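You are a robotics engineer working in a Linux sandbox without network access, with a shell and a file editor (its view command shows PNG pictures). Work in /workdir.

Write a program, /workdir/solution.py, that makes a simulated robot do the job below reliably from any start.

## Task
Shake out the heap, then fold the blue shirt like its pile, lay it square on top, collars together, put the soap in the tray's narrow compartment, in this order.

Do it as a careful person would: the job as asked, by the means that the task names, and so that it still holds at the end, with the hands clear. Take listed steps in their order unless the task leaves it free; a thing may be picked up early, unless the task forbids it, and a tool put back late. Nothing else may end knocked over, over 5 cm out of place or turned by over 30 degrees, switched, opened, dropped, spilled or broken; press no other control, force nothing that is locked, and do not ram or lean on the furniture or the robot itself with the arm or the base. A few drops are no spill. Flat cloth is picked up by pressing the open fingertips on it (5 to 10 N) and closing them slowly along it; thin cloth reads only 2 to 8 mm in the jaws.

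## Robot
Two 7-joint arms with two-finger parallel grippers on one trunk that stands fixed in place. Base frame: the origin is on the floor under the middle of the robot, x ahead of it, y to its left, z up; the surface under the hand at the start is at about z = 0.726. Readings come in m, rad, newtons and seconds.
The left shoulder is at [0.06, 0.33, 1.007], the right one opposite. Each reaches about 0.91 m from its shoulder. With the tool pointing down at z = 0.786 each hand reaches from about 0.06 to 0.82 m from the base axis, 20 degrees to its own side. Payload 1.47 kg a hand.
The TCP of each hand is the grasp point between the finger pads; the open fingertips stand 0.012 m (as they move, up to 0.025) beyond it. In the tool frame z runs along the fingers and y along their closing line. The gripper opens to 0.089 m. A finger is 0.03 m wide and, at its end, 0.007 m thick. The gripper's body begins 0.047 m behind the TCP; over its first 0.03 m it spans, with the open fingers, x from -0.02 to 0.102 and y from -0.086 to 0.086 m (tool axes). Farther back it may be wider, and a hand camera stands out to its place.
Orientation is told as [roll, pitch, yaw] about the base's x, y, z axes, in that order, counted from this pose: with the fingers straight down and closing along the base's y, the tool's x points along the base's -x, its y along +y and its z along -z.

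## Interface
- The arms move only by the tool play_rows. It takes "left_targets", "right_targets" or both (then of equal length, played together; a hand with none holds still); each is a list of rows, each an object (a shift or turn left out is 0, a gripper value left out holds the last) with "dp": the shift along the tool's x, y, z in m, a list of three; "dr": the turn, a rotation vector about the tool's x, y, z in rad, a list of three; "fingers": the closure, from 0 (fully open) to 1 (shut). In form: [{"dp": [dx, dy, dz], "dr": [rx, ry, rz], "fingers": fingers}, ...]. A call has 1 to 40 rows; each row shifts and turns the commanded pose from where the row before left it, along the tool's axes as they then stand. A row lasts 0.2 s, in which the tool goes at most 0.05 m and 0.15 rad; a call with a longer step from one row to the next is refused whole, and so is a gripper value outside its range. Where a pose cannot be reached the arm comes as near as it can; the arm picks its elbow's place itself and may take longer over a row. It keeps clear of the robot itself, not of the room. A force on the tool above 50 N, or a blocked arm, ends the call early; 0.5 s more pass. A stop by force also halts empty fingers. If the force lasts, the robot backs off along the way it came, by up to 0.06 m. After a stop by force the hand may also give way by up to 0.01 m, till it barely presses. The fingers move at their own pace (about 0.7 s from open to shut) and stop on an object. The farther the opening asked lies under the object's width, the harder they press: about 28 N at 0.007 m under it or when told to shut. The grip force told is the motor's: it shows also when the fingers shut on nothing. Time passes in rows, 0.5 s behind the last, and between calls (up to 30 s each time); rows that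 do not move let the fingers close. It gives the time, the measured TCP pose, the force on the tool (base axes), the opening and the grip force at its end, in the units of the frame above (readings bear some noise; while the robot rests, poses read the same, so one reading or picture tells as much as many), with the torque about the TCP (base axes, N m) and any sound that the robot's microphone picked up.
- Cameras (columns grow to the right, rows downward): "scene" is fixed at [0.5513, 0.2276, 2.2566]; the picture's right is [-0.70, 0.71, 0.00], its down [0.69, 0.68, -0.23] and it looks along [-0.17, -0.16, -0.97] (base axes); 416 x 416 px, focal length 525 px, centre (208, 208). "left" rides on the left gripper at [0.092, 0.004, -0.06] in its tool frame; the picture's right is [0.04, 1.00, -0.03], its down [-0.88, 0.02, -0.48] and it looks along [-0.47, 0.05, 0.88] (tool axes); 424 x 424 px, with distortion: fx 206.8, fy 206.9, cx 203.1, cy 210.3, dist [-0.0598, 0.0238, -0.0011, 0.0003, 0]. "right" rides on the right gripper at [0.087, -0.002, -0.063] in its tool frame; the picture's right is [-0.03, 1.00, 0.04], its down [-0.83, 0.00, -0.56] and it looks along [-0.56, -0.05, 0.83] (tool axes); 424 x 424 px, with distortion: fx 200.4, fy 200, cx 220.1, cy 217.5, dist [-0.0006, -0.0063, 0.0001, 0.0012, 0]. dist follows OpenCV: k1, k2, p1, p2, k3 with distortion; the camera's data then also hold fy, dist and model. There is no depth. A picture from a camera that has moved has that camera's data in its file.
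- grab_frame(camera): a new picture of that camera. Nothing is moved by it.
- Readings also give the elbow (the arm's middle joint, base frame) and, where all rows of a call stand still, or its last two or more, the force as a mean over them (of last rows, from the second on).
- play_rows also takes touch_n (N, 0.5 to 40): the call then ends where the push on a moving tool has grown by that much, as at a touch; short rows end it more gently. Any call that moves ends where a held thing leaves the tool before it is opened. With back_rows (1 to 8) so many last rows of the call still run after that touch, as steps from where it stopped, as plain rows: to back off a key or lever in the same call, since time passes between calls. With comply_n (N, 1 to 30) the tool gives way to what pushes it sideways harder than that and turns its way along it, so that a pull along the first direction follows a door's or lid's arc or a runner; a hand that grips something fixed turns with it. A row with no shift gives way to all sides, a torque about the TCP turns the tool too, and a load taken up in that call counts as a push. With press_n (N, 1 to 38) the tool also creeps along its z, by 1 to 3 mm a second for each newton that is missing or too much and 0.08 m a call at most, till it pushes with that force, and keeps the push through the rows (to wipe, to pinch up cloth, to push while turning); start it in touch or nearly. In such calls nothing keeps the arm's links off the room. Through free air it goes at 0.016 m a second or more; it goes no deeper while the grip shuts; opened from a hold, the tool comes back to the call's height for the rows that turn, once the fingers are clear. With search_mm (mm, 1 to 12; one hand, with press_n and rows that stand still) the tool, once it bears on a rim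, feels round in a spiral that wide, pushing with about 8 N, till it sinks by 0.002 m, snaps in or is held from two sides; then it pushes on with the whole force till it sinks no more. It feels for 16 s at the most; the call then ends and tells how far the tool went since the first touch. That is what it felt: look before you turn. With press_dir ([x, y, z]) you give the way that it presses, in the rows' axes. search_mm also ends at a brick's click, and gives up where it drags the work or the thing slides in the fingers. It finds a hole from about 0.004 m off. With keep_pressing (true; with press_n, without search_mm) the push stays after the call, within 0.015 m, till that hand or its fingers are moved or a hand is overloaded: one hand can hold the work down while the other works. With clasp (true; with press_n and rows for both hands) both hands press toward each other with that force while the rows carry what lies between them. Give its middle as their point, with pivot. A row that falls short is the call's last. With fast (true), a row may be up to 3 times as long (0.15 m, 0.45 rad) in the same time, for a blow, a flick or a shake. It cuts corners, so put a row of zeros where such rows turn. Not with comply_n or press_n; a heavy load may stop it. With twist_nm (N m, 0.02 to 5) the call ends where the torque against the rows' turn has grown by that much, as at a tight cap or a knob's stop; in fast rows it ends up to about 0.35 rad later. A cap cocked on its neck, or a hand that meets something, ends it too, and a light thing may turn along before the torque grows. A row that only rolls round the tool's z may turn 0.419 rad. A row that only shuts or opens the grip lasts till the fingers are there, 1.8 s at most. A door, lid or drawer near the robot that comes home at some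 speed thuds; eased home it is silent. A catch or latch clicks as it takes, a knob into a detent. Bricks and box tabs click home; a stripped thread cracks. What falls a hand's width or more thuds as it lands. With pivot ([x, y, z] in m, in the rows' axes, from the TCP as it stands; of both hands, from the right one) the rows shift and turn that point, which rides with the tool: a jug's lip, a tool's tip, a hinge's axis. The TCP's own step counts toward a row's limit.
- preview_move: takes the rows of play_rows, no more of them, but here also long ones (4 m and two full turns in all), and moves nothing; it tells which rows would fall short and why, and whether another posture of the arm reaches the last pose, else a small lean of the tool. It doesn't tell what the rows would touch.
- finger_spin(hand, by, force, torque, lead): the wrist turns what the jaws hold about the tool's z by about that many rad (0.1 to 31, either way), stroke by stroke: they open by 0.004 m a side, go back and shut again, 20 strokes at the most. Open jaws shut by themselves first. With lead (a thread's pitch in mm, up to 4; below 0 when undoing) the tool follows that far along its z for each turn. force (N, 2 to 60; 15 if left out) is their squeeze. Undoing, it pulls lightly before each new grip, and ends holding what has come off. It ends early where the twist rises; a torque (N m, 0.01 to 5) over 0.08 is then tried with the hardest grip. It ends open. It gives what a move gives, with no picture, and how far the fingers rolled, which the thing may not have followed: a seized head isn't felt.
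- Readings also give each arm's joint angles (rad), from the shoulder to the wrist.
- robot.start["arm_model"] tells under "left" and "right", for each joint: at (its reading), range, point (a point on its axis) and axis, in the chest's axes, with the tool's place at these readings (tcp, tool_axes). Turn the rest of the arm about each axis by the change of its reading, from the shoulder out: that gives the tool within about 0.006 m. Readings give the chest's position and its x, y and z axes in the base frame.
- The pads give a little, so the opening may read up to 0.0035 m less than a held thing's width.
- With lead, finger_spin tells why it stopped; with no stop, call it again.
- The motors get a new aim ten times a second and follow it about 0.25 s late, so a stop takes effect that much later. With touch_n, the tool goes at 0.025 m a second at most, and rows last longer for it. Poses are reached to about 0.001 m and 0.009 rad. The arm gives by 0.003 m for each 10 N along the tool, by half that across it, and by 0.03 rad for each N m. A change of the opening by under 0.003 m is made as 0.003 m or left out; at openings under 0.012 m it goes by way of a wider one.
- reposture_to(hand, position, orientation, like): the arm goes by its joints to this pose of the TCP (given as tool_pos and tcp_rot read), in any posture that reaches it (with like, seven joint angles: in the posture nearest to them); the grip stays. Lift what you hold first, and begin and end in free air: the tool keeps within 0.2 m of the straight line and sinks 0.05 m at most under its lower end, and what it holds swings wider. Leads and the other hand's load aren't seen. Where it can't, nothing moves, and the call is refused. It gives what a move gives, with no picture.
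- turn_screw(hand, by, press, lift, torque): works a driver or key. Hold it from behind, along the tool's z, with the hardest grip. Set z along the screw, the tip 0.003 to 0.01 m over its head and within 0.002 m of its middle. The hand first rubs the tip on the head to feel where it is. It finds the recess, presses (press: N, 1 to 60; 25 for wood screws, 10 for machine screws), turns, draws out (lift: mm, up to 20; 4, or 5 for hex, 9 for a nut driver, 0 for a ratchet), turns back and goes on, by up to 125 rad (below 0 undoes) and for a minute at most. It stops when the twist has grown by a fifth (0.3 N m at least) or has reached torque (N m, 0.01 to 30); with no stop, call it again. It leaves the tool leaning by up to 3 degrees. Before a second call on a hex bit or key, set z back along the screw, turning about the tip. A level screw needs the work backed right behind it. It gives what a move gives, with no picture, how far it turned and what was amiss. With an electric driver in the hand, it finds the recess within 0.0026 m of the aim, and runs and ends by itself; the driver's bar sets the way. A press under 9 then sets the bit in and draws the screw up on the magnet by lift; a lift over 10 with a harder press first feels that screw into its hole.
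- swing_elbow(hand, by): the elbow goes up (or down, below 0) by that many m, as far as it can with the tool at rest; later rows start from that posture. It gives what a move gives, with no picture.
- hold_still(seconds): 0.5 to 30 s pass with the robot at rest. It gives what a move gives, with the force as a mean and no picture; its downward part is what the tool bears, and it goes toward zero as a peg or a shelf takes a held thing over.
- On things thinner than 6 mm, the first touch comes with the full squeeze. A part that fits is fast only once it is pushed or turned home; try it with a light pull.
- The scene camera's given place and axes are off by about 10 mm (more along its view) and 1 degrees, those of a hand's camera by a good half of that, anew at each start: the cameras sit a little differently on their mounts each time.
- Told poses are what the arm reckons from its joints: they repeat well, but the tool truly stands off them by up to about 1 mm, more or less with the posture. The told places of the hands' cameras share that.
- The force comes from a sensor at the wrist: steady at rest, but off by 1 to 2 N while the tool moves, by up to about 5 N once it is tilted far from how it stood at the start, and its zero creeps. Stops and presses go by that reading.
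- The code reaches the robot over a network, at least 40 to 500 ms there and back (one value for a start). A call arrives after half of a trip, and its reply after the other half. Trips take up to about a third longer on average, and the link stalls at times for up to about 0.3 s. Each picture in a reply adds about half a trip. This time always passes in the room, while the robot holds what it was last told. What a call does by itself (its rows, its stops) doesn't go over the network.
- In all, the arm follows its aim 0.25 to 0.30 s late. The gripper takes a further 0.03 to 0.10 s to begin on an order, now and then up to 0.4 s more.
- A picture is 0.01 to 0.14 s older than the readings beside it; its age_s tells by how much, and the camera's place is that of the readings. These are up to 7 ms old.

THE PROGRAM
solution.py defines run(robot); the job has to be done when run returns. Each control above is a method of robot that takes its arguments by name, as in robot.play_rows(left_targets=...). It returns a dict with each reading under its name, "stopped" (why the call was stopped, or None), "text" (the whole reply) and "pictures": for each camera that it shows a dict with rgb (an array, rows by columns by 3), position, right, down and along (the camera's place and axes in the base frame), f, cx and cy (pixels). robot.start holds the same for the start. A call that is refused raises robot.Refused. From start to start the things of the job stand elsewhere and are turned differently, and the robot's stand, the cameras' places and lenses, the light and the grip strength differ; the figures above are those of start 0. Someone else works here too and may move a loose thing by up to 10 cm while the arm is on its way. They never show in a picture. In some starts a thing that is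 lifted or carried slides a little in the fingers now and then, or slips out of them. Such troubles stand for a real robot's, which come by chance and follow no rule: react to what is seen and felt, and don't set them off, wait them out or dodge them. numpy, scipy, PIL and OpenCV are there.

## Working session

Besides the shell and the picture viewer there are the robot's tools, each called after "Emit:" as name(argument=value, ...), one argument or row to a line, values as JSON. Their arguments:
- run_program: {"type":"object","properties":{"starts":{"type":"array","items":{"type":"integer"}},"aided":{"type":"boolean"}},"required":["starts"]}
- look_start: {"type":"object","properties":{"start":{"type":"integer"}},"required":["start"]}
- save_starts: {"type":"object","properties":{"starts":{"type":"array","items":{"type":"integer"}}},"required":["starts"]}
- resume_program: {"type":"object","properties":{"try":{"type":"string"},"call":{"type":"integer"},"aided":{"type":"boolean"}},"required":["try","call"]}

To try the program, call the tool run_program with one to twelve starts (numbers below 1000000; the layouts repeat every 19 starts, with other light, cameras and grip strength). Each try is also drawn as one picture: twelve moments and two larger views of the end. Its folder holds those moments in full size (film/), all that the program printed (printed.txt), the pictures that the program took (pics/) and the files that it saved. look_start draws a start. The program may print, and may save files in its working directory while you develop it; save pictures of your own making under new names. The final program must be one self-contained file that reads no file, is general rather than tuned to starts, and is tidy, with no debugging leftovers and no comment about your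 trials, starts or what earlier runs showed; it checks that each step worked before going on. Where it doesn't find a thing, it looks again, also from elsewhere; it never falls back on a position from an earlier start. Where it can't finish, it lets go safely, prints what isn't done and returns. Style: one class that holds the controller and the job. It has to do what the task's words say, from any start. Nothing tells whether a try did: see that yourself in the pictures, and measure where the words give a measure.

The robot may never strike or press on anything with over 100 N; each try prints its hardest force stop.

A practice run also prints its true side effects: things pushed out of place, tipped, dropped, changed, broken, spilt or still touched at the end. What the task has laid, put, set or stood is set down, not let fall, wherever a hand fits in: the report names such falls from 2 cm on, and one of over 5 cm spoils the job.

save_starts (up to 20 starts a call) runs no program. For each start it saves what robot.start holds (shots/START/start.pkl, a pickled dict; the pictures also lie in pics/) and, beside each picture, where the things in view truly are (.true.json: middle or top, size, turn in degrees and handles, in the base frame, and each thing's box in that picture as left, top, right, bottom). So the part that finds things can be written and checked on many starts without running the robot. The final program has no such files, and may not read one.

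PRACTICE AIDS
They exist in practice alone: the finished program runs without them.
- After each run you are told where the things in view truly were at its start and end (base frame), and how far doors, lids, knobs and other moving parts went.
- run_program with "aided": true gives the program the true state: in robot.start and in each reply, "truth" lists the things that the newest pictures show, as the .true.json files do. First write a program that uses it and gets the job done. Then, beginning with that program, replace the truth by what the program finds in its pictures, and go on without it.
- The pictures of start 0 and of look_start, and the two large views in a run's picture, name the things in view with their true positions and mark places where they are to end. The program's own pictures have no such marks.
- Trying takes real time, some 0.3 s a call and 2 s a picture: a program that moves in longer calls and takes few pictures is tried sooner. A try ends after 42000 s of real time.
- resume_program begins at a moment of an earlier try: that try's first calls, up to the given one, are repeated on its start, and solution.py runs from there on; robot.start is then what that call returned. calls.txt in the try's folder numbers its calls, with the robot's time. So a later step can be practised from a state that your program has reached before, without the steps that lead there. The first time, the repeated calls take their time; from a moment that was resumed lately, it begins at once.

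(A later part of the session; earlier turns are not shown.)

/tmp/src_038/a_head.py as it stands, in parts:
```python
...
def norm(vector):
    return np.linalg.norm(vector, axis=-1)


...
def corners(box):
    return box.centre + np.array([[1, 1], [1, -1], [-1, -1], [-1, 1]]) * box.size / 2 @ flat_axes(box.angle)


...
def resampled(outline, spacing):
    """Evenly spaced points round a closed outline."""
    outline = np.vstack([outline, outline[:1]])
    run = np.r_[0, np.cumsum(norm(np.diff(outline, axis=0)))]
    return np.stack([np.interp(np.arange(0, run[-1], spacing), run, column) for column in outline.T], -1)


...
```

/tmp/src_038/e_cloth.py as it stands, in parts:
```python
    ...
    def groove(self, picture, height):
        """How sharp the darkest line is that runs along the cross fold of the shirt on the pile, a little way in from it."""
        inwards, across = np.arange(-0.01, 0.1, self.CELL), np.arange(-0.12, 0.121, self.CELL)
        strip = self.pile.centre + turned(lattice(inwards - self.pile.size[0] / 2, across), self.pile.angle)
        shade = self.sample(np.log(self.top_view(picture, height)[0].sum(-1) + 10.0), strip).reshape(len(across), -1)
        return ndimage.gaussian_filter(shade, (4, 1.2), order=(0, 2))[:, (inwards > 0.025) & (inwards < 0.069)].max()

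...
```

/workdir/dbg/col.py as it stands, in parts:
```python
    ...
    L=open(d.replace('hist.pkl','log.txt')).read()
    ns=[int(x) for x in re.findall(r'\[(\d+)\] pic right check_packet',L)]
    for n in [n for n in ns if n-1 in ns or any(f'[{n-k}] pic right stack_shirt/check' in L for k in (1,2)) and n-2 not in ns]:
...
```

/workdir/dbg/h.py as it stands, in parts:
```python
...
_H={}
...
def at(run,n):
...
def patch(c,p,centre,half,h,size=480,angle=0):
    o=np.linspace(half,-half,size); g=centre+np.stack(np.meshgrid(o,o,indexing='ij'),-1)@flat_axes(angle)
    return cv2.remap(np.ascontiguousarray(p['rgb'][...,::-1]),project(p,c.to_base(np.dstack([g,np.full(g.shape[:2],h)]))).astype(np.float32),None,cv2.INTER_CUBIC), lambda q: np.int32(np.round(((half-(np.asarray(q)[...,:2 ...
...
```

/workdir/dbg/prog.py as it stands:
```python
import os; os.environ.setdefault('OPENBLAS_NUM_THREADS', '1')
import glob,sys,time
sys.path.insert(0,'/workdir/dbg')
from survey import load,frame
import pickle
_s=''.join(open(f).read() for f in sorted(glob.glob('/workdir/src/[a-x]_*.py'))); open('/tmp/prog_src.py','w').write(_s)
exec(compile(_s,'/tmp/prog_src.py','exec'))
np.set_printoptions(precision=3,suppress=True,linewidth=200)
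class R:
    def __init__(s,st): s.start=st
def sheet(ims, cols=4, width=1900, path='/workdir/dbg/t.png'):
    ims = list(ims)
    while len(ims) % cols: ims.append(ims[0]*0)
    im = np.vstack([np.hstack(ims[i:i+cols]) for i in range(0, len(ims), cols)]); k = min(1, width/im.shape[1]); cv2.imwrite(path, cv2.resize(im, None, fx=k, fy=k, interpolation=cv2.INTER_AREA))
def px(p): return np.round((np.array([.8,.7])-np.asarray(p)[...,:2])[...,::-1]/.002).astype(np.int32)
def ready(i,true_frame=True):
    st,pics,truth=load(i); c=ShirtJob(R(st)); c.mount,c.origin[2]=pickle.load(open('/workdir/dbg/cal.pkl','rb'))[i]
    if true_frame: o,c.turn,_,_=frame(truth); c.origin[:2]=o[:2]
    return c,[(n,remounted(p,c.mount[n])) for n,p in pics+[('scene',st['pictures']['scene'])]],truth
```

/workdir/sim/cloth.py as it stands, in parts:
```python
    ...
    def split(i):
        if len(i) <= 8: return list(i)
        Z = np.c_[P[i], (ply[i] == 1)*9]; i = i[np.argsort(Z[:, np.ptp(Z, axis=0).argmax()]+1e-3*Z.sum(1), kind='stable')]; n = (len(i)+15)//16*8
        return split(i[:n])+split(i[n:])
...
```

View /workdir/dbg/t.png

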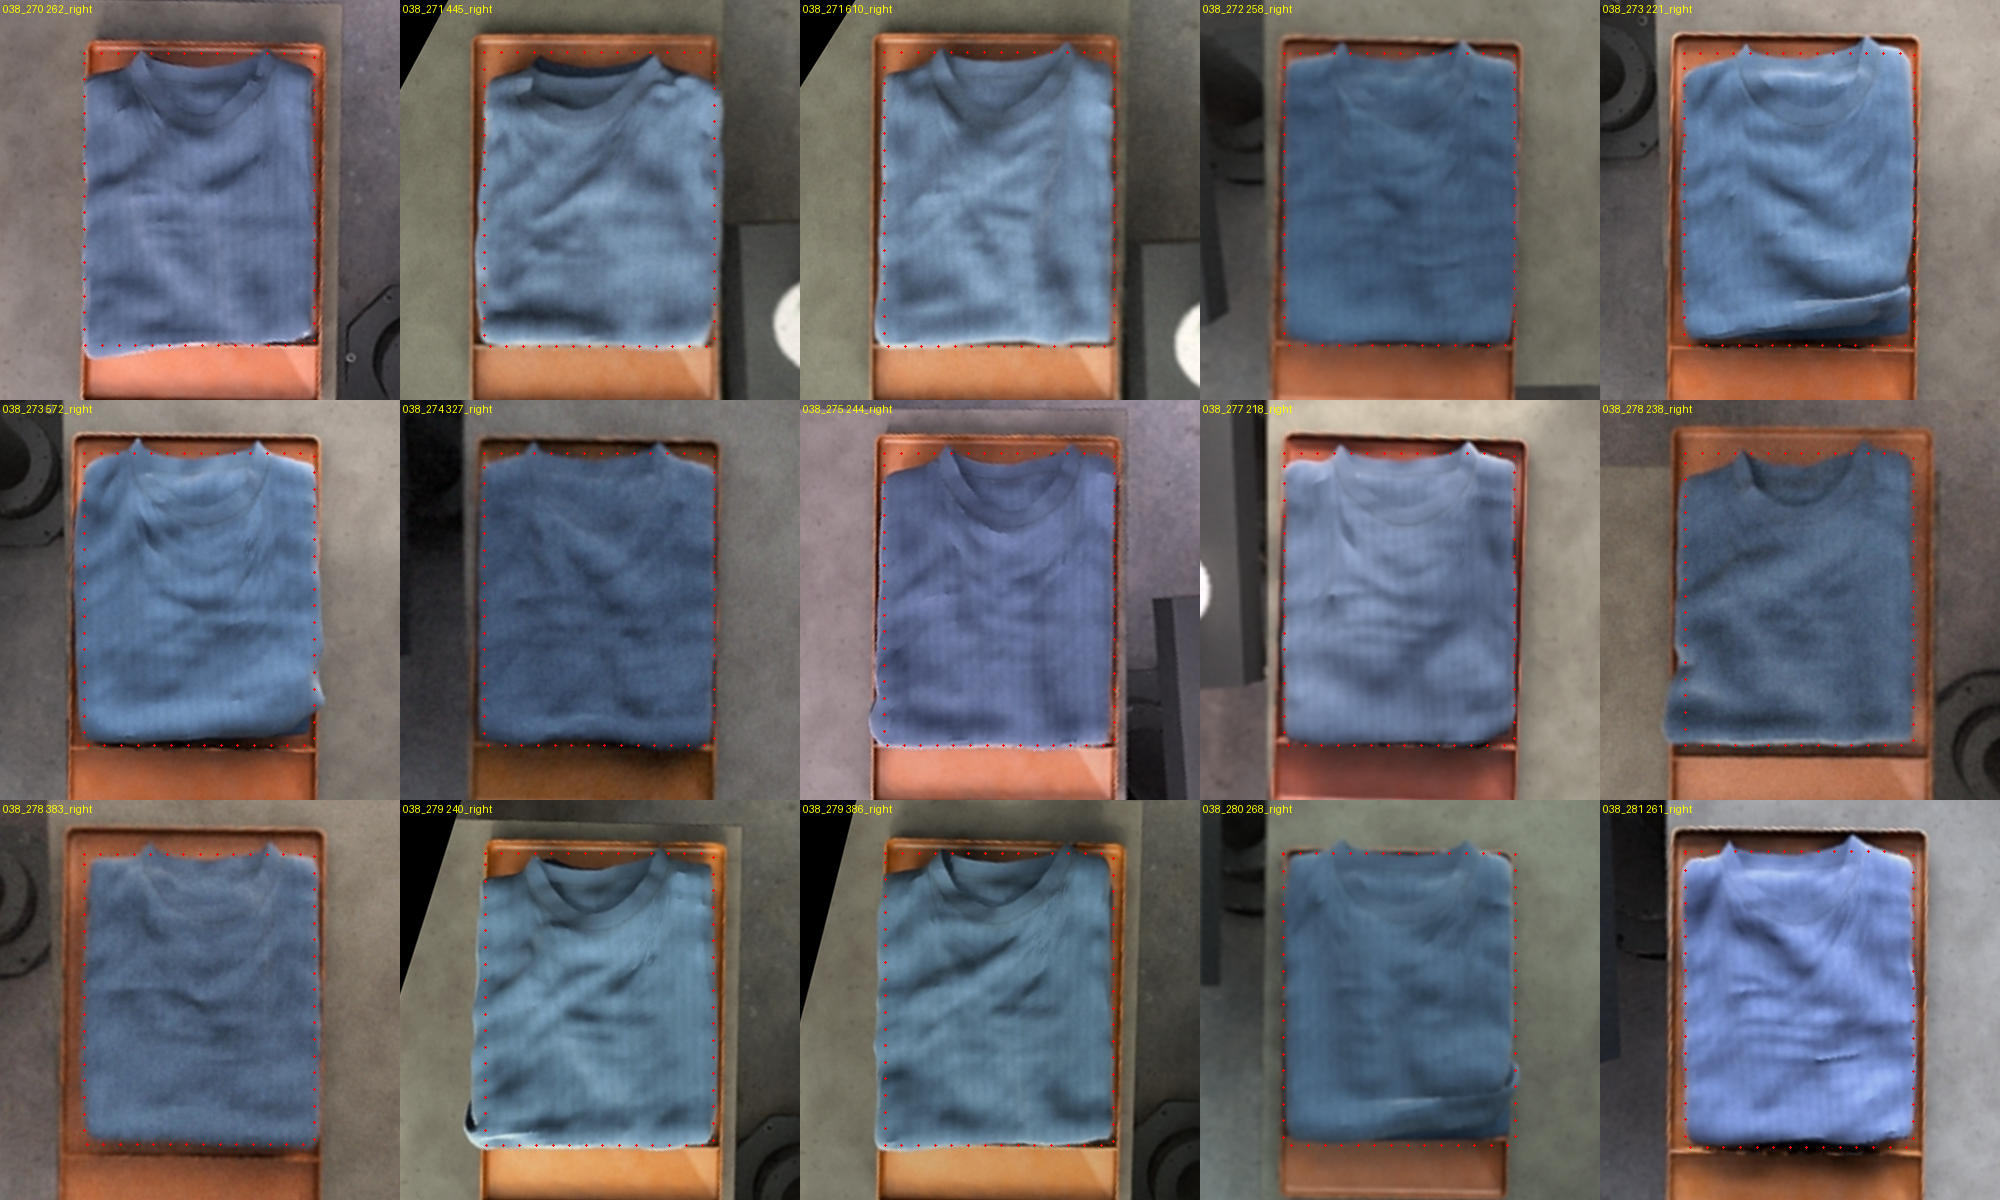

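```bash
cd /workdir; cat lg; cat src/z_dev* | head -80; ls runs/037_start238 runs/032_start171; grep -n "hang" runs/037_start238/log.txt | head -20; cat dbg/h.py
```

```text
#!/bin/bash
# lg RUN FROM [TO]
awk -v a=$2 -v b=${3:-9999} 'match($0,/^\[[0-9]+\]/){n=substr($0,2,RLENGTH-2)+0} n>=a&&n<=b' /workdir/runs/${1/_/_start}/log.txt | grep -v "travel/reposture" | sed 's/\[[-0-9]*, [-0-9]*, [-0-9]*\] //g; s/  */ /g; s/ F=/ /g; s/\[ /[/g; s/ \]/]/g; s/\b0\././g; s/the force on the tool changed by as much as was asked; the[ c]*/TOUCH /' | cut -c1-200

import time, pickle, traceback, sys
np.set_printoptions(precision=3, suppress=True, linewidth=200)
def px(p): return np.round((np.array([.8,.7])-np.asarray(p)[...,:2])[...,::-1]/.002).astype(np.int32)
class Dev(ShirtJob):
    def __init__(s, robot):
        s.n = 0; s.truth = {}; s.hist = []; s.f = open('log.txt', 'w'); s.note(robot.start); s.last = None
        super().__init__(robot)
    def note(s, r):
        for t in r.get('truth') or []:
            n = t['name']
            if n != 'folded blue shirt' or n not in s.truth or t['centre'][2] > s.truth[n]['centre'][2] - .005: s.truth[n] = t
    def log(s, *a): print(*a, file=s.f, flush=True)
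    def keys(s):
        sh = s.truth['blue shirt']; return s.to_bench(sh['own_corners'] + [sh['neck']])
    def memory(s):
        return {k: ('box', *v) if isinstance(v, Box) else v.copy() if hasattr(v, 'copy') else v for k, v in s.__dict__.items() if k not in ('robot','state','cells','f','hist','truth','last','chance','n')}
    def restore(s, m): s.__dict__.update({k: Box(*v[1:]) if isinstance(v, tuple) and isinstance(v[0], str) else v for k, v in m.items()})
    def call(s, name, **k):
        who = [f.name for f in traceback.extract_stack() if f.name not in ('call','move','go','carry','<lambda>','<listcomp>','picture','persist')][-2:]
        t = time.time()
        try: r = super().call(name, **k)
        except Exception as e: s.log('REFUSED', who, str(e)[:200]); raise
        s.n += 1; s.note(r); s.hist.append((name, k, dict(r), s.memory()))
        if name == 'grab_frame':
            s.log(f"[{s.n}] pic {k['camera']} {who[0]}/{who[1]}", *((*np.round(s.keys()*100).astype(int).tolist(), s.truth['blue shirt']['lies_open']) if 'blue shirt' in s.truth else ()))
        else:
            s.log(f"[{s.n}] {who[0]}/{who[1]} {time.time()-t:.0f}s t={r.get('t')} {(r.get('stopped') or '')[10:90]}",
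              *[f"{h[0]}:{s.place(h)} w={s.state[h+'_gripper_width']*1000:.1f} F={s.force(h).round(1)}" for h in HANDS if h+'_targets' in k or k.get('hand')==h],
              *[l.replace('out of reach, approached as far as the arm can','OOR') for l in r['text'].split('\n') if 'reach' in l or 'sound' in l or 'heard' in l or 'meet' in l])
        return r
    def picture(s, camera):
        s.last = super().picture(camera); return s.last
    def let_go(s):
        s.log('LET GO', sys.exc_info()[1]); super().let_go()
    def show(s, cloth=None, lines=(), pts=(), height=0.005, text=''):
        v = s.top_view(s.last, height)[0][..., ::-1].copy()
        if cloth is not None: cv2.drawContours(v, cv2.findContours(cloth.astype(np.uint8), 0, 1)[0], -1, (0,255,0), 1)
        for l in lines: cv2.polylines(v, [px(l)], True, (0,255,255), 1)
        for p in pts: cv2.circle(v, px(p).tolist(), 3, (0,0,255), -1)
        if 'blue shirt' in s.truth:
            for n, p in zip(['H1','H2','S1','S2','N'], s.keys()): cv2.circle(v, px(p).tolist(), 2, (0,255,255), -1); cv2.putText(v, n, px(p).tolist(), 0, .45, (0,255,255))
        cv2.putText(v, text, (200, 75), 0, .6, (0,255,255)); cv2.imwrite(f'v{s.n:03d}.png', v[50:440, 30:660])
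    def true_face(s):
        K = s.keys()[:, :2]; a, b = K[4]-K[:2].mean(0), K[1]-K[0]; return a[0]*b[1]-a[1]*b[0] < 0
    def fit_outline(s, cloth, outline, pose):
        p, off = super().fit_outline(cloth, outline, pose); s.log('OUTLINE', p, np.int32(off*1000)); s.show(cloth, pts=p[:2]+turned(outline, p[2]), text='%.3f' % np.percentile(abs(off), 90)); return p, off
    def side_fold_line(s, *a):
        r = [()]
        try: r = super().side_fold_line(*a); s.log('LINE', *r[0], r[1]); return r
        finally: s.show(s.find_cloth(s.last), pts=r[0])
    def match_cut(s, cloth):
        r = super().match_cut(cloth); s.seen(cloth, *r); s.limit -= 1; assert s.limit > 0; return r
    limit = 99
    def neckline(s, *a):
        r = super().neckline(*a); s.log('NECK %.2f' % r, 'blue shirt' in s.truth and s.true_face())
        return float(s.true_face() or a[2] > .02) if s.stand_in else r
    stand_in = False
    def stack_shirt(s): super().stack_shirt(s.redo)
    redo = 1
    def check_packet(s):
        s.look_at('right', s.pile.centre, .55); s.show(lines=[corners(s.pile)], height=.058); super().check_packet()
    def loose_end(s, cloth, *a):
        r = super().loose_end(cloth, *a); s.show(cloth, pts=[r[1]]); s.limit -= 1; assert s.limit > 0; return r
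    def seen(s, cloth, pose, crease, misfit):
        o = turned(resampled(CUT, .01), pose[2])+pose[:2]; o[:, 0] = crease+abs(o[:, 0]-crease); s.log('FIT', pose, '%.3f %.2f' % (crease, misfit)); s.show(cloth, [o], text='%.2f' % misfit)
for _n in ('find_tray', 'find_pile', 'find_soap', 'find_basket', 'best_grips'):
    def _w(s, *a, _n=_n, **k):
        r = getattr(super(Dev, s), _n)(*a, **k); s.log('  ', _n, str(r).replace('array', '').replace('np.float64', '')); return r
    setattr(Dev, _n, _w)
def run(robot):
    c = Dev(robot)
    try: experiment(c)
    except Exception: c.log(traceback.format_exc())
    pickle.dump(c.hist, open('hist.pkl', 'wb'))
runs/032_start171:
calls.txt
film
film.png
hist.pkl
log.txt
pics
printed.txt
solution.py
v072.png
v096.png
v109.png
v125.png
v150.png
v164.png
v177.png
v191.png
v209.png
v234.png
v247.png
v272.png
v286.png
v302.png
v326.png
v340.png
v354.png
v369.png
v394.png
v408.png
v421.png
v435.png
v450.png
v475.png
v489.png
v502.png
v515.png
v531.png

runs/037_start238:
calls.txt
film
film.png
hist.pkl
log.txt
pics
printed.txt
solution.py
v071.png
v094.png
v119.png
v133.png
v158.png
v170.png
v187.png
v199.png
v200.png
v210.png
v243.png
v316.png
v317.png
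55:[46] clear_bench/carry_soap 7s t=99.9  row 1 (left hand): the force on the tool changed by as much as was asked; the c l:[0.395 0.47  0.009] w=42.4 F=[-0.5  0.   0.6]
80:[68] clear_bench/feel_bench 3s t=145.5  row 11 (left hand): the force on the tool changed by as much as was asked; the  l:[ 0.201  0.42  -0.004] w=11.5 F=[0.2 0.2 0.3]
99:[87] untangle/hang 78s t=199.0  l:[0.248 0.357 0.65 ] w=4.8 F=[ 0.7 -5.3 -1.3] r:[ 0.25  -0.116  0.651] w=6.0 F=[ 0.6  4.5 -0.8]
100:[88] untangle/hang 32s t=200.2  l:[0.249 0.345 0.653] w=4.8 F=[-0.6 -3.   0.1] r:[ 0.249 -0.119  0.651] w=5.6 F=[ 0.1  3.6 -0.4]
101:[89] hang/shake 70s t=202.8  l:[0.25  0.344 0.652] w=4.8 F=[-0.2 -3.8 -0.9] r:[ 0.25  -0.12   0.651] w=5.6 F=[0.2 3.2 0.1]
120:[108] untangle/hang 54s t=257.7  l:[0.252 0.363 0.649] w=2.9 F=[ 0.  -0.2 -1.1] r:[ 0.25  -0.118  0.65 ] w=2.4 F=[ 0.3  0.  -0.1]
121:[109] untangle/hang 36s t=259.8  l:[0.251 0.42  0.649] w=2.9 F=[ 0.1  0.  -0.5] r:[ 0.25  -0.119  0.651] w=2.4 F=[ 0.2  0.2 -0.4]
122:[110] untangle/hang 23s t=261.1  l:[0.25  0.483 0.65 ] w=2.9 F=[-0.2 -0.5 -0.4] r:[ 0.25  -0.118  0.649] w=2.4 F=[ 0.4  0.4 -0.7]
123:[111] untangle/hang 37s t=263.2  l:[0.249 0.52  0.651] w=2.9 F=[-0.1 -0.6 -0.1] r:[ 0.25  -0.141  0.65 ] w=2.4 F=[ 0.2  0.5 -0.5]
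124:[112] untangle/hang 22s t=264.5  l:[0.25  0.519 0.651] w=3.2 F=[ 0.2 -1.8 -0.1] r:[ 0.249 -0.199  0.651] w=2.4 F=[ 0.2  2.8 -0.1]
125:[113] hang/shake 41s t=266.8  l:[0.25 0.52 0.65] w=3.2 F=[-0.4 -1.2 -0.7] r:[ 0.249 -0.2    0.65 ] w=2.4 F=[-0.3  2.  -0.4]
139:[125] spread_shirt/hang 84s t=300.6  l:[0.253 0.385 0.67 ] w=5.3 F=[ 0.1 -1.5 -0.7] r:[ 0.252 -0.118  0.604] w=4.0 F=[-0.   0.9  0.2]
140:[126] spread_shirt/hang 33s t=301.9  l:[0.25  0.413 0.668] w=5.3 F=[ 0.4 -4.2 -1.8] r:[ 0.25  -0.114  0.606] w=4.0 F=[0.2 4.4 0.3]
141:[127] spread_shirt/hang 33s t=303.1  l:[0.25  0.402 0.671] w=5.3 F=[ 0.2 -3.2 -1.2] r:[ 0.25  -0.117  0.605] w=4.0 F=[-0.2  3.1 -0.1]
142:[128] hang/shake 60s t=305.5  l:[0.25  0.402 0.67 ] w=5.3 F=[ 0.4 -3.8 -1.3] r:[ 0.249 -0.117  0.604] w=4.0 F=[-0.4  2.5  0.6]
161:[147] untangle/hang 65s t=360.7  l:[0.25  0.363 0.649] w=3.6 F=[ 0.6 -0.4 -0.3] r:[ 0.25  -0.117  0.65 ] w=5.6 F=[ 0.1  0.2 -0.5]
162:[148] untangle/hang 31s t=362.7  l:[0.25  0.421 0.65 ] w=3.6 F=[ 0.1 -0.2 -0.6] r:[ 0.251 -0.118  0.65 ] w=5.6 F=[-0.3  0.2 -0.7]
163:[149] untangle/hang 21s t=364.0  l:[0.25  0.48  0.649] w=3.6 F=[ 0.5 -0.7 -0.4] r:[ 0.25  -0.119  0.65 ] w=5.6 F=[-0.2  0.2 -0.6]
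164:[150] untangle/hang 20s t=365.2  l:[0.25  0.521 0.651] w=3.6 F=[ 0.  -1.  -0.6] r:[ 0.25 -0.14  0.65] w=5.6 F=[ 0.1  0.9 -0.6]
165:[151] untangle/hang 24s t=366.6  l:[0.25  0.518 0.65 ] w=3.6 F=[ 0.2 -3.  -0.9] r:[ 0.25  -0.198  0.65 ] w=6.0 F=[ 0.3  3.  -0.4]
from prog import *
_H={}
def hist(run):
    d=glob.glob('/workdir/runs/'+run.replace('_','_start'))[0]
    if d not in _H: _H[d]=pickle.load(open(d+'/hist.pkl','rb'))
    return _H[d]
def at(run,n):
    H=hist(run); n=n if n>0 else len(H)+n+1; name,k,r,mem=H[n-1]; c=ShirtJob(R([e[2] for e in H[:n] if 'left_tool_pos' in e[2]][-1]))
    c.__dict__.update({k:Box(*v[1:]) if isinstance(v,tuple) and isinstance(v[0],str) else v for k,v in mem.items()})
    tr={}
    for e in H[:n]:
        for t in e[2].get('truth') or []:
            m=t['name']
            if m!='folded blue shirt' or m not in tr or t['centre'][2]>tr[m]['centre'][2]-.005: tr[m]=t
    return c,({**remounted(r['pictures'][k['camera']],c.mount[k['camera']]),'camera':k['camera']} if name=='grab_frame' else None),tr
def patch(c,p,centre,half,h,size=480,angle=0):
    o=np.linspace(half,-half,size); g=centre+np.stack(np.meshgrid(o,o,indexing='ij'),-1)@flat_axes(angle)
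    return cv2.remap(np.ascontiguousarray(p['rgb'][...,::-1]),project(p,c.to_base(np.dstack([g,np.full(g.shape[:2],h)]))).astype(np.float32),None,cv2.INTER_CUBIC), lambda q: np.int32(np.round(((half-(np.asarray(q)[...,:2]-centre)@flat_axes(angle).T)/(2*half)*(size-1))[...,::-1]))
def packet(run,n,size=620,marks=True):
    c,p,tr=at(run,n); P=tr['folded blue shirt']; a=wrap(np.radians(P['yaw']+90)-c.turn,c.tray.angle,np.pi); b=Box(c.to_bench(P['centre'])[:2],a,np.array([.372,.286]))
    im,f=patch(c,p,b.centre,.25,.058,size,a); S=tr['blue shirt']; loc=lambda q:(c.to_bench(q)[...,:2]-b.centre)@flat_axes(a).T
    if marks:
        for q in resampled(corners(b),.02): cv2.circle(im,f(q).tolist(),1,(0,0,255),-1)
        for q in S['corners']: cv2.circle(im,f(c.to_bench([*q[:2],0])).tolist(),3,(0,255,0),-1)
        for q in S['own_corners']+[S['neck']]: cv2.circle(im,f(c.to_bench(q)).tolist(),2,(0,255,255),-1)
    cv2.putText(im,f'{run}:{n}',(5,20),0,.6,(0,255,255),2); return im
if __name__=='__main__':
    sheet([packet(a.split(':')[0],int(a.split(':')[1])) for a in sys.argv[2:]],int(sys.argv[1]))
```

```bash
cd /workdir; cat > dbg/ten.py <<'E'
import re,sys,glob,numpy as np
for d in sorted(sum([glob.glob(f'/workdir/runs/{r}_*') for r in sys.argv[2:]],[])):
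    try: L=open(d+'/log.txt').read().split('\n')
    except: continue
    cur=[];out=[]
    for l in L:
        m=re.match(r'\[(\d+)\] (\S+) \d+s t=([\d.]+).*l:\[(.*?)\].*?F=\[(.*?)\] r:\[(.*?)\].*?F=\[(.*?)\]',l)
        if m and m[2]==sys.argv[1]+'/hang':
            pl,fl,pr,fr=[np.array(m[i].split(),float) for i in (4,5,6,7)]
            ln=pl-pr; s=np.linalg.norm(ln)
            if not cur: cur.append(f't{float(m[3]):.0f}')
            cur.append('%.0f:%.1f'%(s*100,(fr-fl)@ln/s/2))
        elif cur: out.append(' '.join(cur)); cur=[]
    print(d[-12:].replace('start',''),' | '.join(out))
E
python3 dbg/ten.py untangle 032 035 037
```

```text
032_170 t203 48:-0.3 54:-0.1 60:0.3 66:0.8 | t257 48:-0.5 54:-0.1 60:0.1 66:0.2 72:0.5
032_171 t163 48:0.1 54:0.1 60:0.2 66:0.3 72:2.2 | t293 48:0.2 54:0.3 60:0.3 66:0.6 71:3.2 71:2.4 | t506 48:0.2 54:0.5 60:0.2 66:0.8 72:2.6 | t600 48:0.2 54:0.3 60:0.4 66:0.6 72:1.4 | t729 48:0.4 54:0.7 60:0.5 66:0.6 72:2.5 | t888 48:0.4 54:0.1 60:-0.0 66:0.8 72:2.9 71:2.6 | t1083 48:0.4 54:-0.2 60:0.2 66:0.2 72:3.0 71:2.4
032_172 t180 48:0.6 54:0.6 60:0.6 66:1.3 72:4.6 70:2.8
032_173 t142 48:0.0 54:0.2 60:0.2 66:0.5 72:1.6
032_174 t164 48:0.3 54:0.4 60:0.5 66:1.1 72:2.4 | t332 48:0.5 54:0.6 60:0.8 66:1.1 72:3.6 71:2.8
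032_175 t212 47:0.2 | t259 48:1.2 54:2.1 | t312 48:0.7 54:0.6 60:0.9 66:1.1 72:3.9 71:3.1 | t366 48:0.4 54:0.3 60:0.4 66:0.8 72:2.0 | t450 48:0.3 54:0.4 60:0.0 66:0.8 72:2.5 | t663 48:0.4 54:0.3 60:0.5 66:0.8 72:2.9 71:2.2 | t748 48:0.7 54:0.3 60:1.2 65:6.9 63:3.5 | t919 48:0.0 54:0.3 60:0.2 66:0.1 72:1.9 | t1081 48:0.3 54:0.0 60:0.1 66:0.6 72:1.6
032_176 t182 48:0.2 54:0.6 60:0.6 66:0.7 72:1.8
032_177 t160 48:0.2 54:0.0 60:0.0 66:0.2 72:1.4
032_178 t157 48:0.7 54:0.6 60:0.8 66:0.9 72:2.4 | t280 48:0.3 54:0.7 60:0.7 66:1.1 72:2.3 | t373 48:0.5 54:0.9 60:0.8 66:2.2 | t434 48:0.4 54:0.3 60:1.0 66:0.9 72:3.3 71:2.4
032_179 t154 48:-0.2 54:-0.0 60:-0.1 66:0.3 72:1.2 | t285 48:-0.3 54:-0.0 60:0.2 66:0.2 72:2.1 | t449 48:0.1 54:-0.3 60:0.2 66:0.1 72:2.2 | t536 48:-0.2 54:0.3 60:0.2 66:3.7 64:1.9
032_180 t142 48:0.2 54:0.5 60:0.4 66:0.5 72:1.6
032_181 t158 47:2.0 | t214 48:-0.3 54:-0.1 60:-0.0 66:-0.1 72:1.3 | t574 48:-0.5 54:-0.3 60:-0.4 66:0.2 72:1.6 | t626 48:-0.5 54:-0.4 60:-0.4 66:-0.1 72:1.4 | t918 48:-0.3 54:-0.3 60:-0.2 66:0.1 72:1.7
035_219 t147 48:0.6 54:0.7 60:1.5
035_220 t143 48:-0.1 54:0.1 60:0.3 66:0.6 72:1.4
035_221 t152 48:0.2 54:0.3 60:0.5 66:0.7 72:1.9
035_222 t166 48:0.8 54:1.0 60:1.3 66:1.5 71:4.7 70:3.2
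035_223 t166 48:0.1 54:-0.1 60:-0.2 66:0.7 72:4.2 70:2.4
035_224 t165 48:-0.7 54:-0.5 60:-0.5 66:0.1 72:3.3 70:2.0
035_225 t167 48:0.3 54:0.3 60:0.6 66:0.8 72:1.6
035_226 t163 48:-0.7 54:-0.5 60:-0.4 66:-0.1 72:0.5 | t373 48:-0.3 54:0.2 60:-0.3 66:0.3 72:0.6
035_227 t215 48:0.5 54:0.5 60:1.0 66:2.3 | t267 48:0.4 54:0.6 60:0.7 66:0.9 72:2.7 | t349 48:0.5 54:1.2 60:0.8 66:1.4
035_228 t141 48:0.3 54:0.8 60:0.6 66:1.1 72:2.2
035_229 t175 48:0.3 54:0.6 60:0.7 66:1.4 | t270 48:0.1 54:0.3 60:0.3 66:0.6 72:1.5
035_230 t163 48:0.1 54:0.6 60:0.3 66:0.7 72:1.1
037_238 t199 47:4.9 46:3.3 | t258 48:0.1 54:0.1 60:0.4 66:0.5 72:2.3 | t361 48:0.3 54:0.2 60:0.5 66:0.9 72:3.0 71:2.5
037_240 t143 48:0.3 54:0.5 60:0.6 66:0.7 72:1.7
037_241 t158 48:0.4 54:0.4 60:0.3 66:0.8 72:1.7
037_242 t171 48:0.1 54:0.1 60:0.4 66:1.2
037_243 t152 48:0.5 54:0.7 60:0.7 66:1.2 72:3.6 71:2.7
037_244 t125 48:-0.3 54:-0.2 60:0.3 66:0.7
037_245 t162 48:0.2 54:0.3 60:0.2 66:0.9 72:1.8
037_246 t164 48:0.3 54:0.1 60:0.4 66:0.7 72:3.1 71:2.4
037_248 t143 48:0.3 54:0.6 60:0.6 66:1.6 | t229 48:0.4 54:-0.3 60:0.2 66:0.7 72:3.6 71:2.0
037_252 t151 48:0.1 54:0.4 60:0.7 66:0.8 72:2.8 71:2.0
037_253 t160 48:-0.2 54:-0.0 60:0.0 66:0.4 72:1.5
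037_265 t180 48:0.1 54:-0.2 60:0.0 66:0.5 72:2.6
```

```bash
cd /workdir; python3 dbg/ten.py spread_shirt 037 035
```

```text
035_219 t184 52:1.2 54:3.3 | t224 52:0.6 55:1.0 58:3.7 57:2.3
035_220 t180 48:0.1 51:0.7 54:3.1 53:1.9 | t216 52:1.5 54:5.2 53:2.7
035_221 t192 51:0.3 55:0.9 58:3.2 57:2.3 | t234 52:0.7 55:1.7 | t272 52:0.7 55:1.6 57:4.7 56:2.6
035_222 t210 51:1.1 54:1.2 56:2.1 | t251 51:1.0 54:1.3 57:2.3 | t290 52:1.0 55:2.0
035_223 t208 52:0.2 55:2.8 54:2.0 | t249 52:-0.2 55:0.3 58:2.5 57:1.3 | t291 52:-0.0 55:0.6 58:3.6 56:2.0
035_224 t212 52:0.0 55:2.1 | t253 52:-0.6 55:-0.0 58:2.3 57:1.5 | t295 51:-0.8 55:0.3
035_225 t208 52:0.3 55:1.1 58:3.0 57:2.2 | t246 52:0.7 55:1.1 58:2.9 | t283 52:0.3 55:0.9 58:3.8 57:2.4
035_226 t200 50:-0.4 53:0.6 | t235 52:-0.5 55:1.6 | t276 52:-0.6 55:-0.1 57:3.1 56:1.4 | t318 52:0.6 54:3.4 54:2.3 | t409 52:-0.3 55:0.0 57:2.2 | t452 52:-0.5 55:0.1 57:1.8
035_227 t302 50:0.8 53:1.4 56:4.1 55:2.1 | t382 51:1.2 53:2.2
035_228 t178 52:0.6 55:1.6 | t215 52:1.1 55:3.0
035_229 t212 51:0.9 54:1.2 57:2.5 | t312 52:0.4 55:1.1 57:3.8 56:2.5 | t349 52:0.5 55:1.5 | t389 52:0.2 55:1.2
035_230 t198 52:0.3 55:1.0 58:3.5 56:2.2 | t241 52:0.4 55:2.1
037_238 t301 51:1.2 53:4.4 52:3.2 | t404 53:0.4 56:2.0 | t444 52:0.3 55:0.8 58:3.3 57:2.1
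037_240 t181 52:0.4 55:0.8 57:2.9 | t217 52:0.5 55:0.9 58:3.2 57:2.2 | t252 52:0.6 55:1.0 58:3.5 57:2.8
037_241 t201 52:0.4 55:0.1 58:1.4 | t243 52:0.3 55:0.9 58:2.2 | t277 53:0.2 55:1.4
037_242 t216 50:2.3 | t258 52:0.2 55:0.8 58:2.7 | t298 52:0.6 55:0.6 58:3.5 57:1.9
037_243 t194 51:0.6 55:2.3 | t234 52:0.8 55:1.3 58:4.4 56:2.7 | t273 53:1.4 55:3.1
037_244 t165 52:0.5 55:3.1 54:2.1 | t202 52:-0.2 55:1.2 | t239 52:-0.2 55:0.9
037_245 t204 52:0.4 55:0.5 58:1.4 | t247 52:0.5 55:0.7 57:2.7
037_246 t205 46:0.2 49:1.2 | t240 49:-0.1 52:0.9 | t279 52:0.1 55:1.9
037_248 t176 49:16.9 49:16.4 | t262 51:5.2 50:3.1 | t299 52:0.4 55:0.9 58:2.9 | t339 52:0.7 55:1.6 57:5.8 56:2.3
037_252 t191 52:0.5 55:1.0 58:3.2 57:2.5 | t226 52:0.5 55:1.2 58:4.4 56:2.3 | t269 52:0.6 55:2.8
037_253 t201 52:-0.2 54:1.4 | t238 52:0.6 55:2.3 | t279 52:0.5 55:2.3 | t320 52:-0.3 55:1.2
037_265 t222 50:0.7 54:1.4 56:4.2 55:2.3 | t262 52:-0.1 55:0.4 58:2.8 57:1.7 | t306 52:-0.1 55:0.5 57:4.3 56:1.8
```

```bash
cd /workdir/dbg; cat prog.py | head -20; cat > pk4.py <<'E'
from h import *
import h as HH, re
ims=[]
for d in sorted(glob.glob('/workdir/runs/03[257]_*')):
    run=d[-12:].replace('start','')
    try: L=open(d+'/log.txt').read(); n=int(re.findall(r'\[(\d+)\] pic right check_packet',L)[-2]); c,p,_=at(run,n)
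    except Exception as e: continue
    pile=c.pile; h=.058; g=c.groove(p,h)
    im,f=patch(c,p,pile.centre,.21,h,330,pile.angle)
    for q in resampled(corners(pile),.02): cv2.circle(im,f(q).tolist(),1,(0,0,255),-1)
    ims.append((g,cv2.putText(im,f'{run} {g:.3f} w{-int(np.sign(pile.angle))}',(5,14),0,.5,(0,255,255),1)))
    HH._H.clear()
ims.sort(key=lambda x:x[0]); print([round(float(g),3) for g,_ in ims])
sheet([i for _,i in ims],6)
E
time python3 pk4.py
```

```text
import os; os.environ.setdefault('OPENBLAS_NUM_THREADS', '1')
import glob,sys,time
sys.path.insert(0,'/workdir/dbg')
from survey import load,frame
import pickle
_s=''.join(open(f).read() for f in sorted(glob.glob('/workdir/src/[a-x]_*.py'))); open('/tmp/prog_src.py','w').write(_s)
exec(compile(_s,'/tmp/prog_src.py','exec'))
np.set_printoptions(precision=3,suppress=True,linewidth=200)
class R:
    def __init__(s,st): s.start=st
def sheet(ims, cols=4, width=1900, path='/workdir/dbg/t.png'):
    ims = list(ims)
    while len(ims) % cols: ims.append(ims[0]*0)
    im = np.vstack([np.hstack(ims[i:i+cols]) for i in range(0, len(ims), cols)]); k = min(1, width/im.shape[1]); cv2.imwrite(path, cv2.resize(im, None, fx=k, fy=k, interpolation=cv2.INTER_AREA))
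def px(p): return np.round((np.array([.8,.7])-np.asarray(p)[...,:2])[...,::-1]/.002).astype(np.int32)
def ready(i,true_frame=True):
    st,pics,truth=load(i); c=ShirtJob(R(st)); c.mount,c.origin[2]=pickle.load(open('/workdir/dbg/cal.pkl','rb'))[i]
    if true_frame: o,c.turn,_,_=frame(truth); c.origin[:2]=o[:2]
    return c,[(n,remounted(p,c.mount[n])) for n,p in pics+[('scene',st['pictures']['scene'])]],truth
[0.011, 0.015, 0.015, 0.016, 0.016, 0.016, 0.016, 0.017, 0.019, 0.02, 0.021, 0.021, 0.023, 0.025, 0.026, 0.028, 0.029, 0.032, 0.037, 0.038, 0.042, 0.047, 0.049, 0.05, 0.125]
real	0m5.335s
user	0m1.799s
sys	0m0.753s
```

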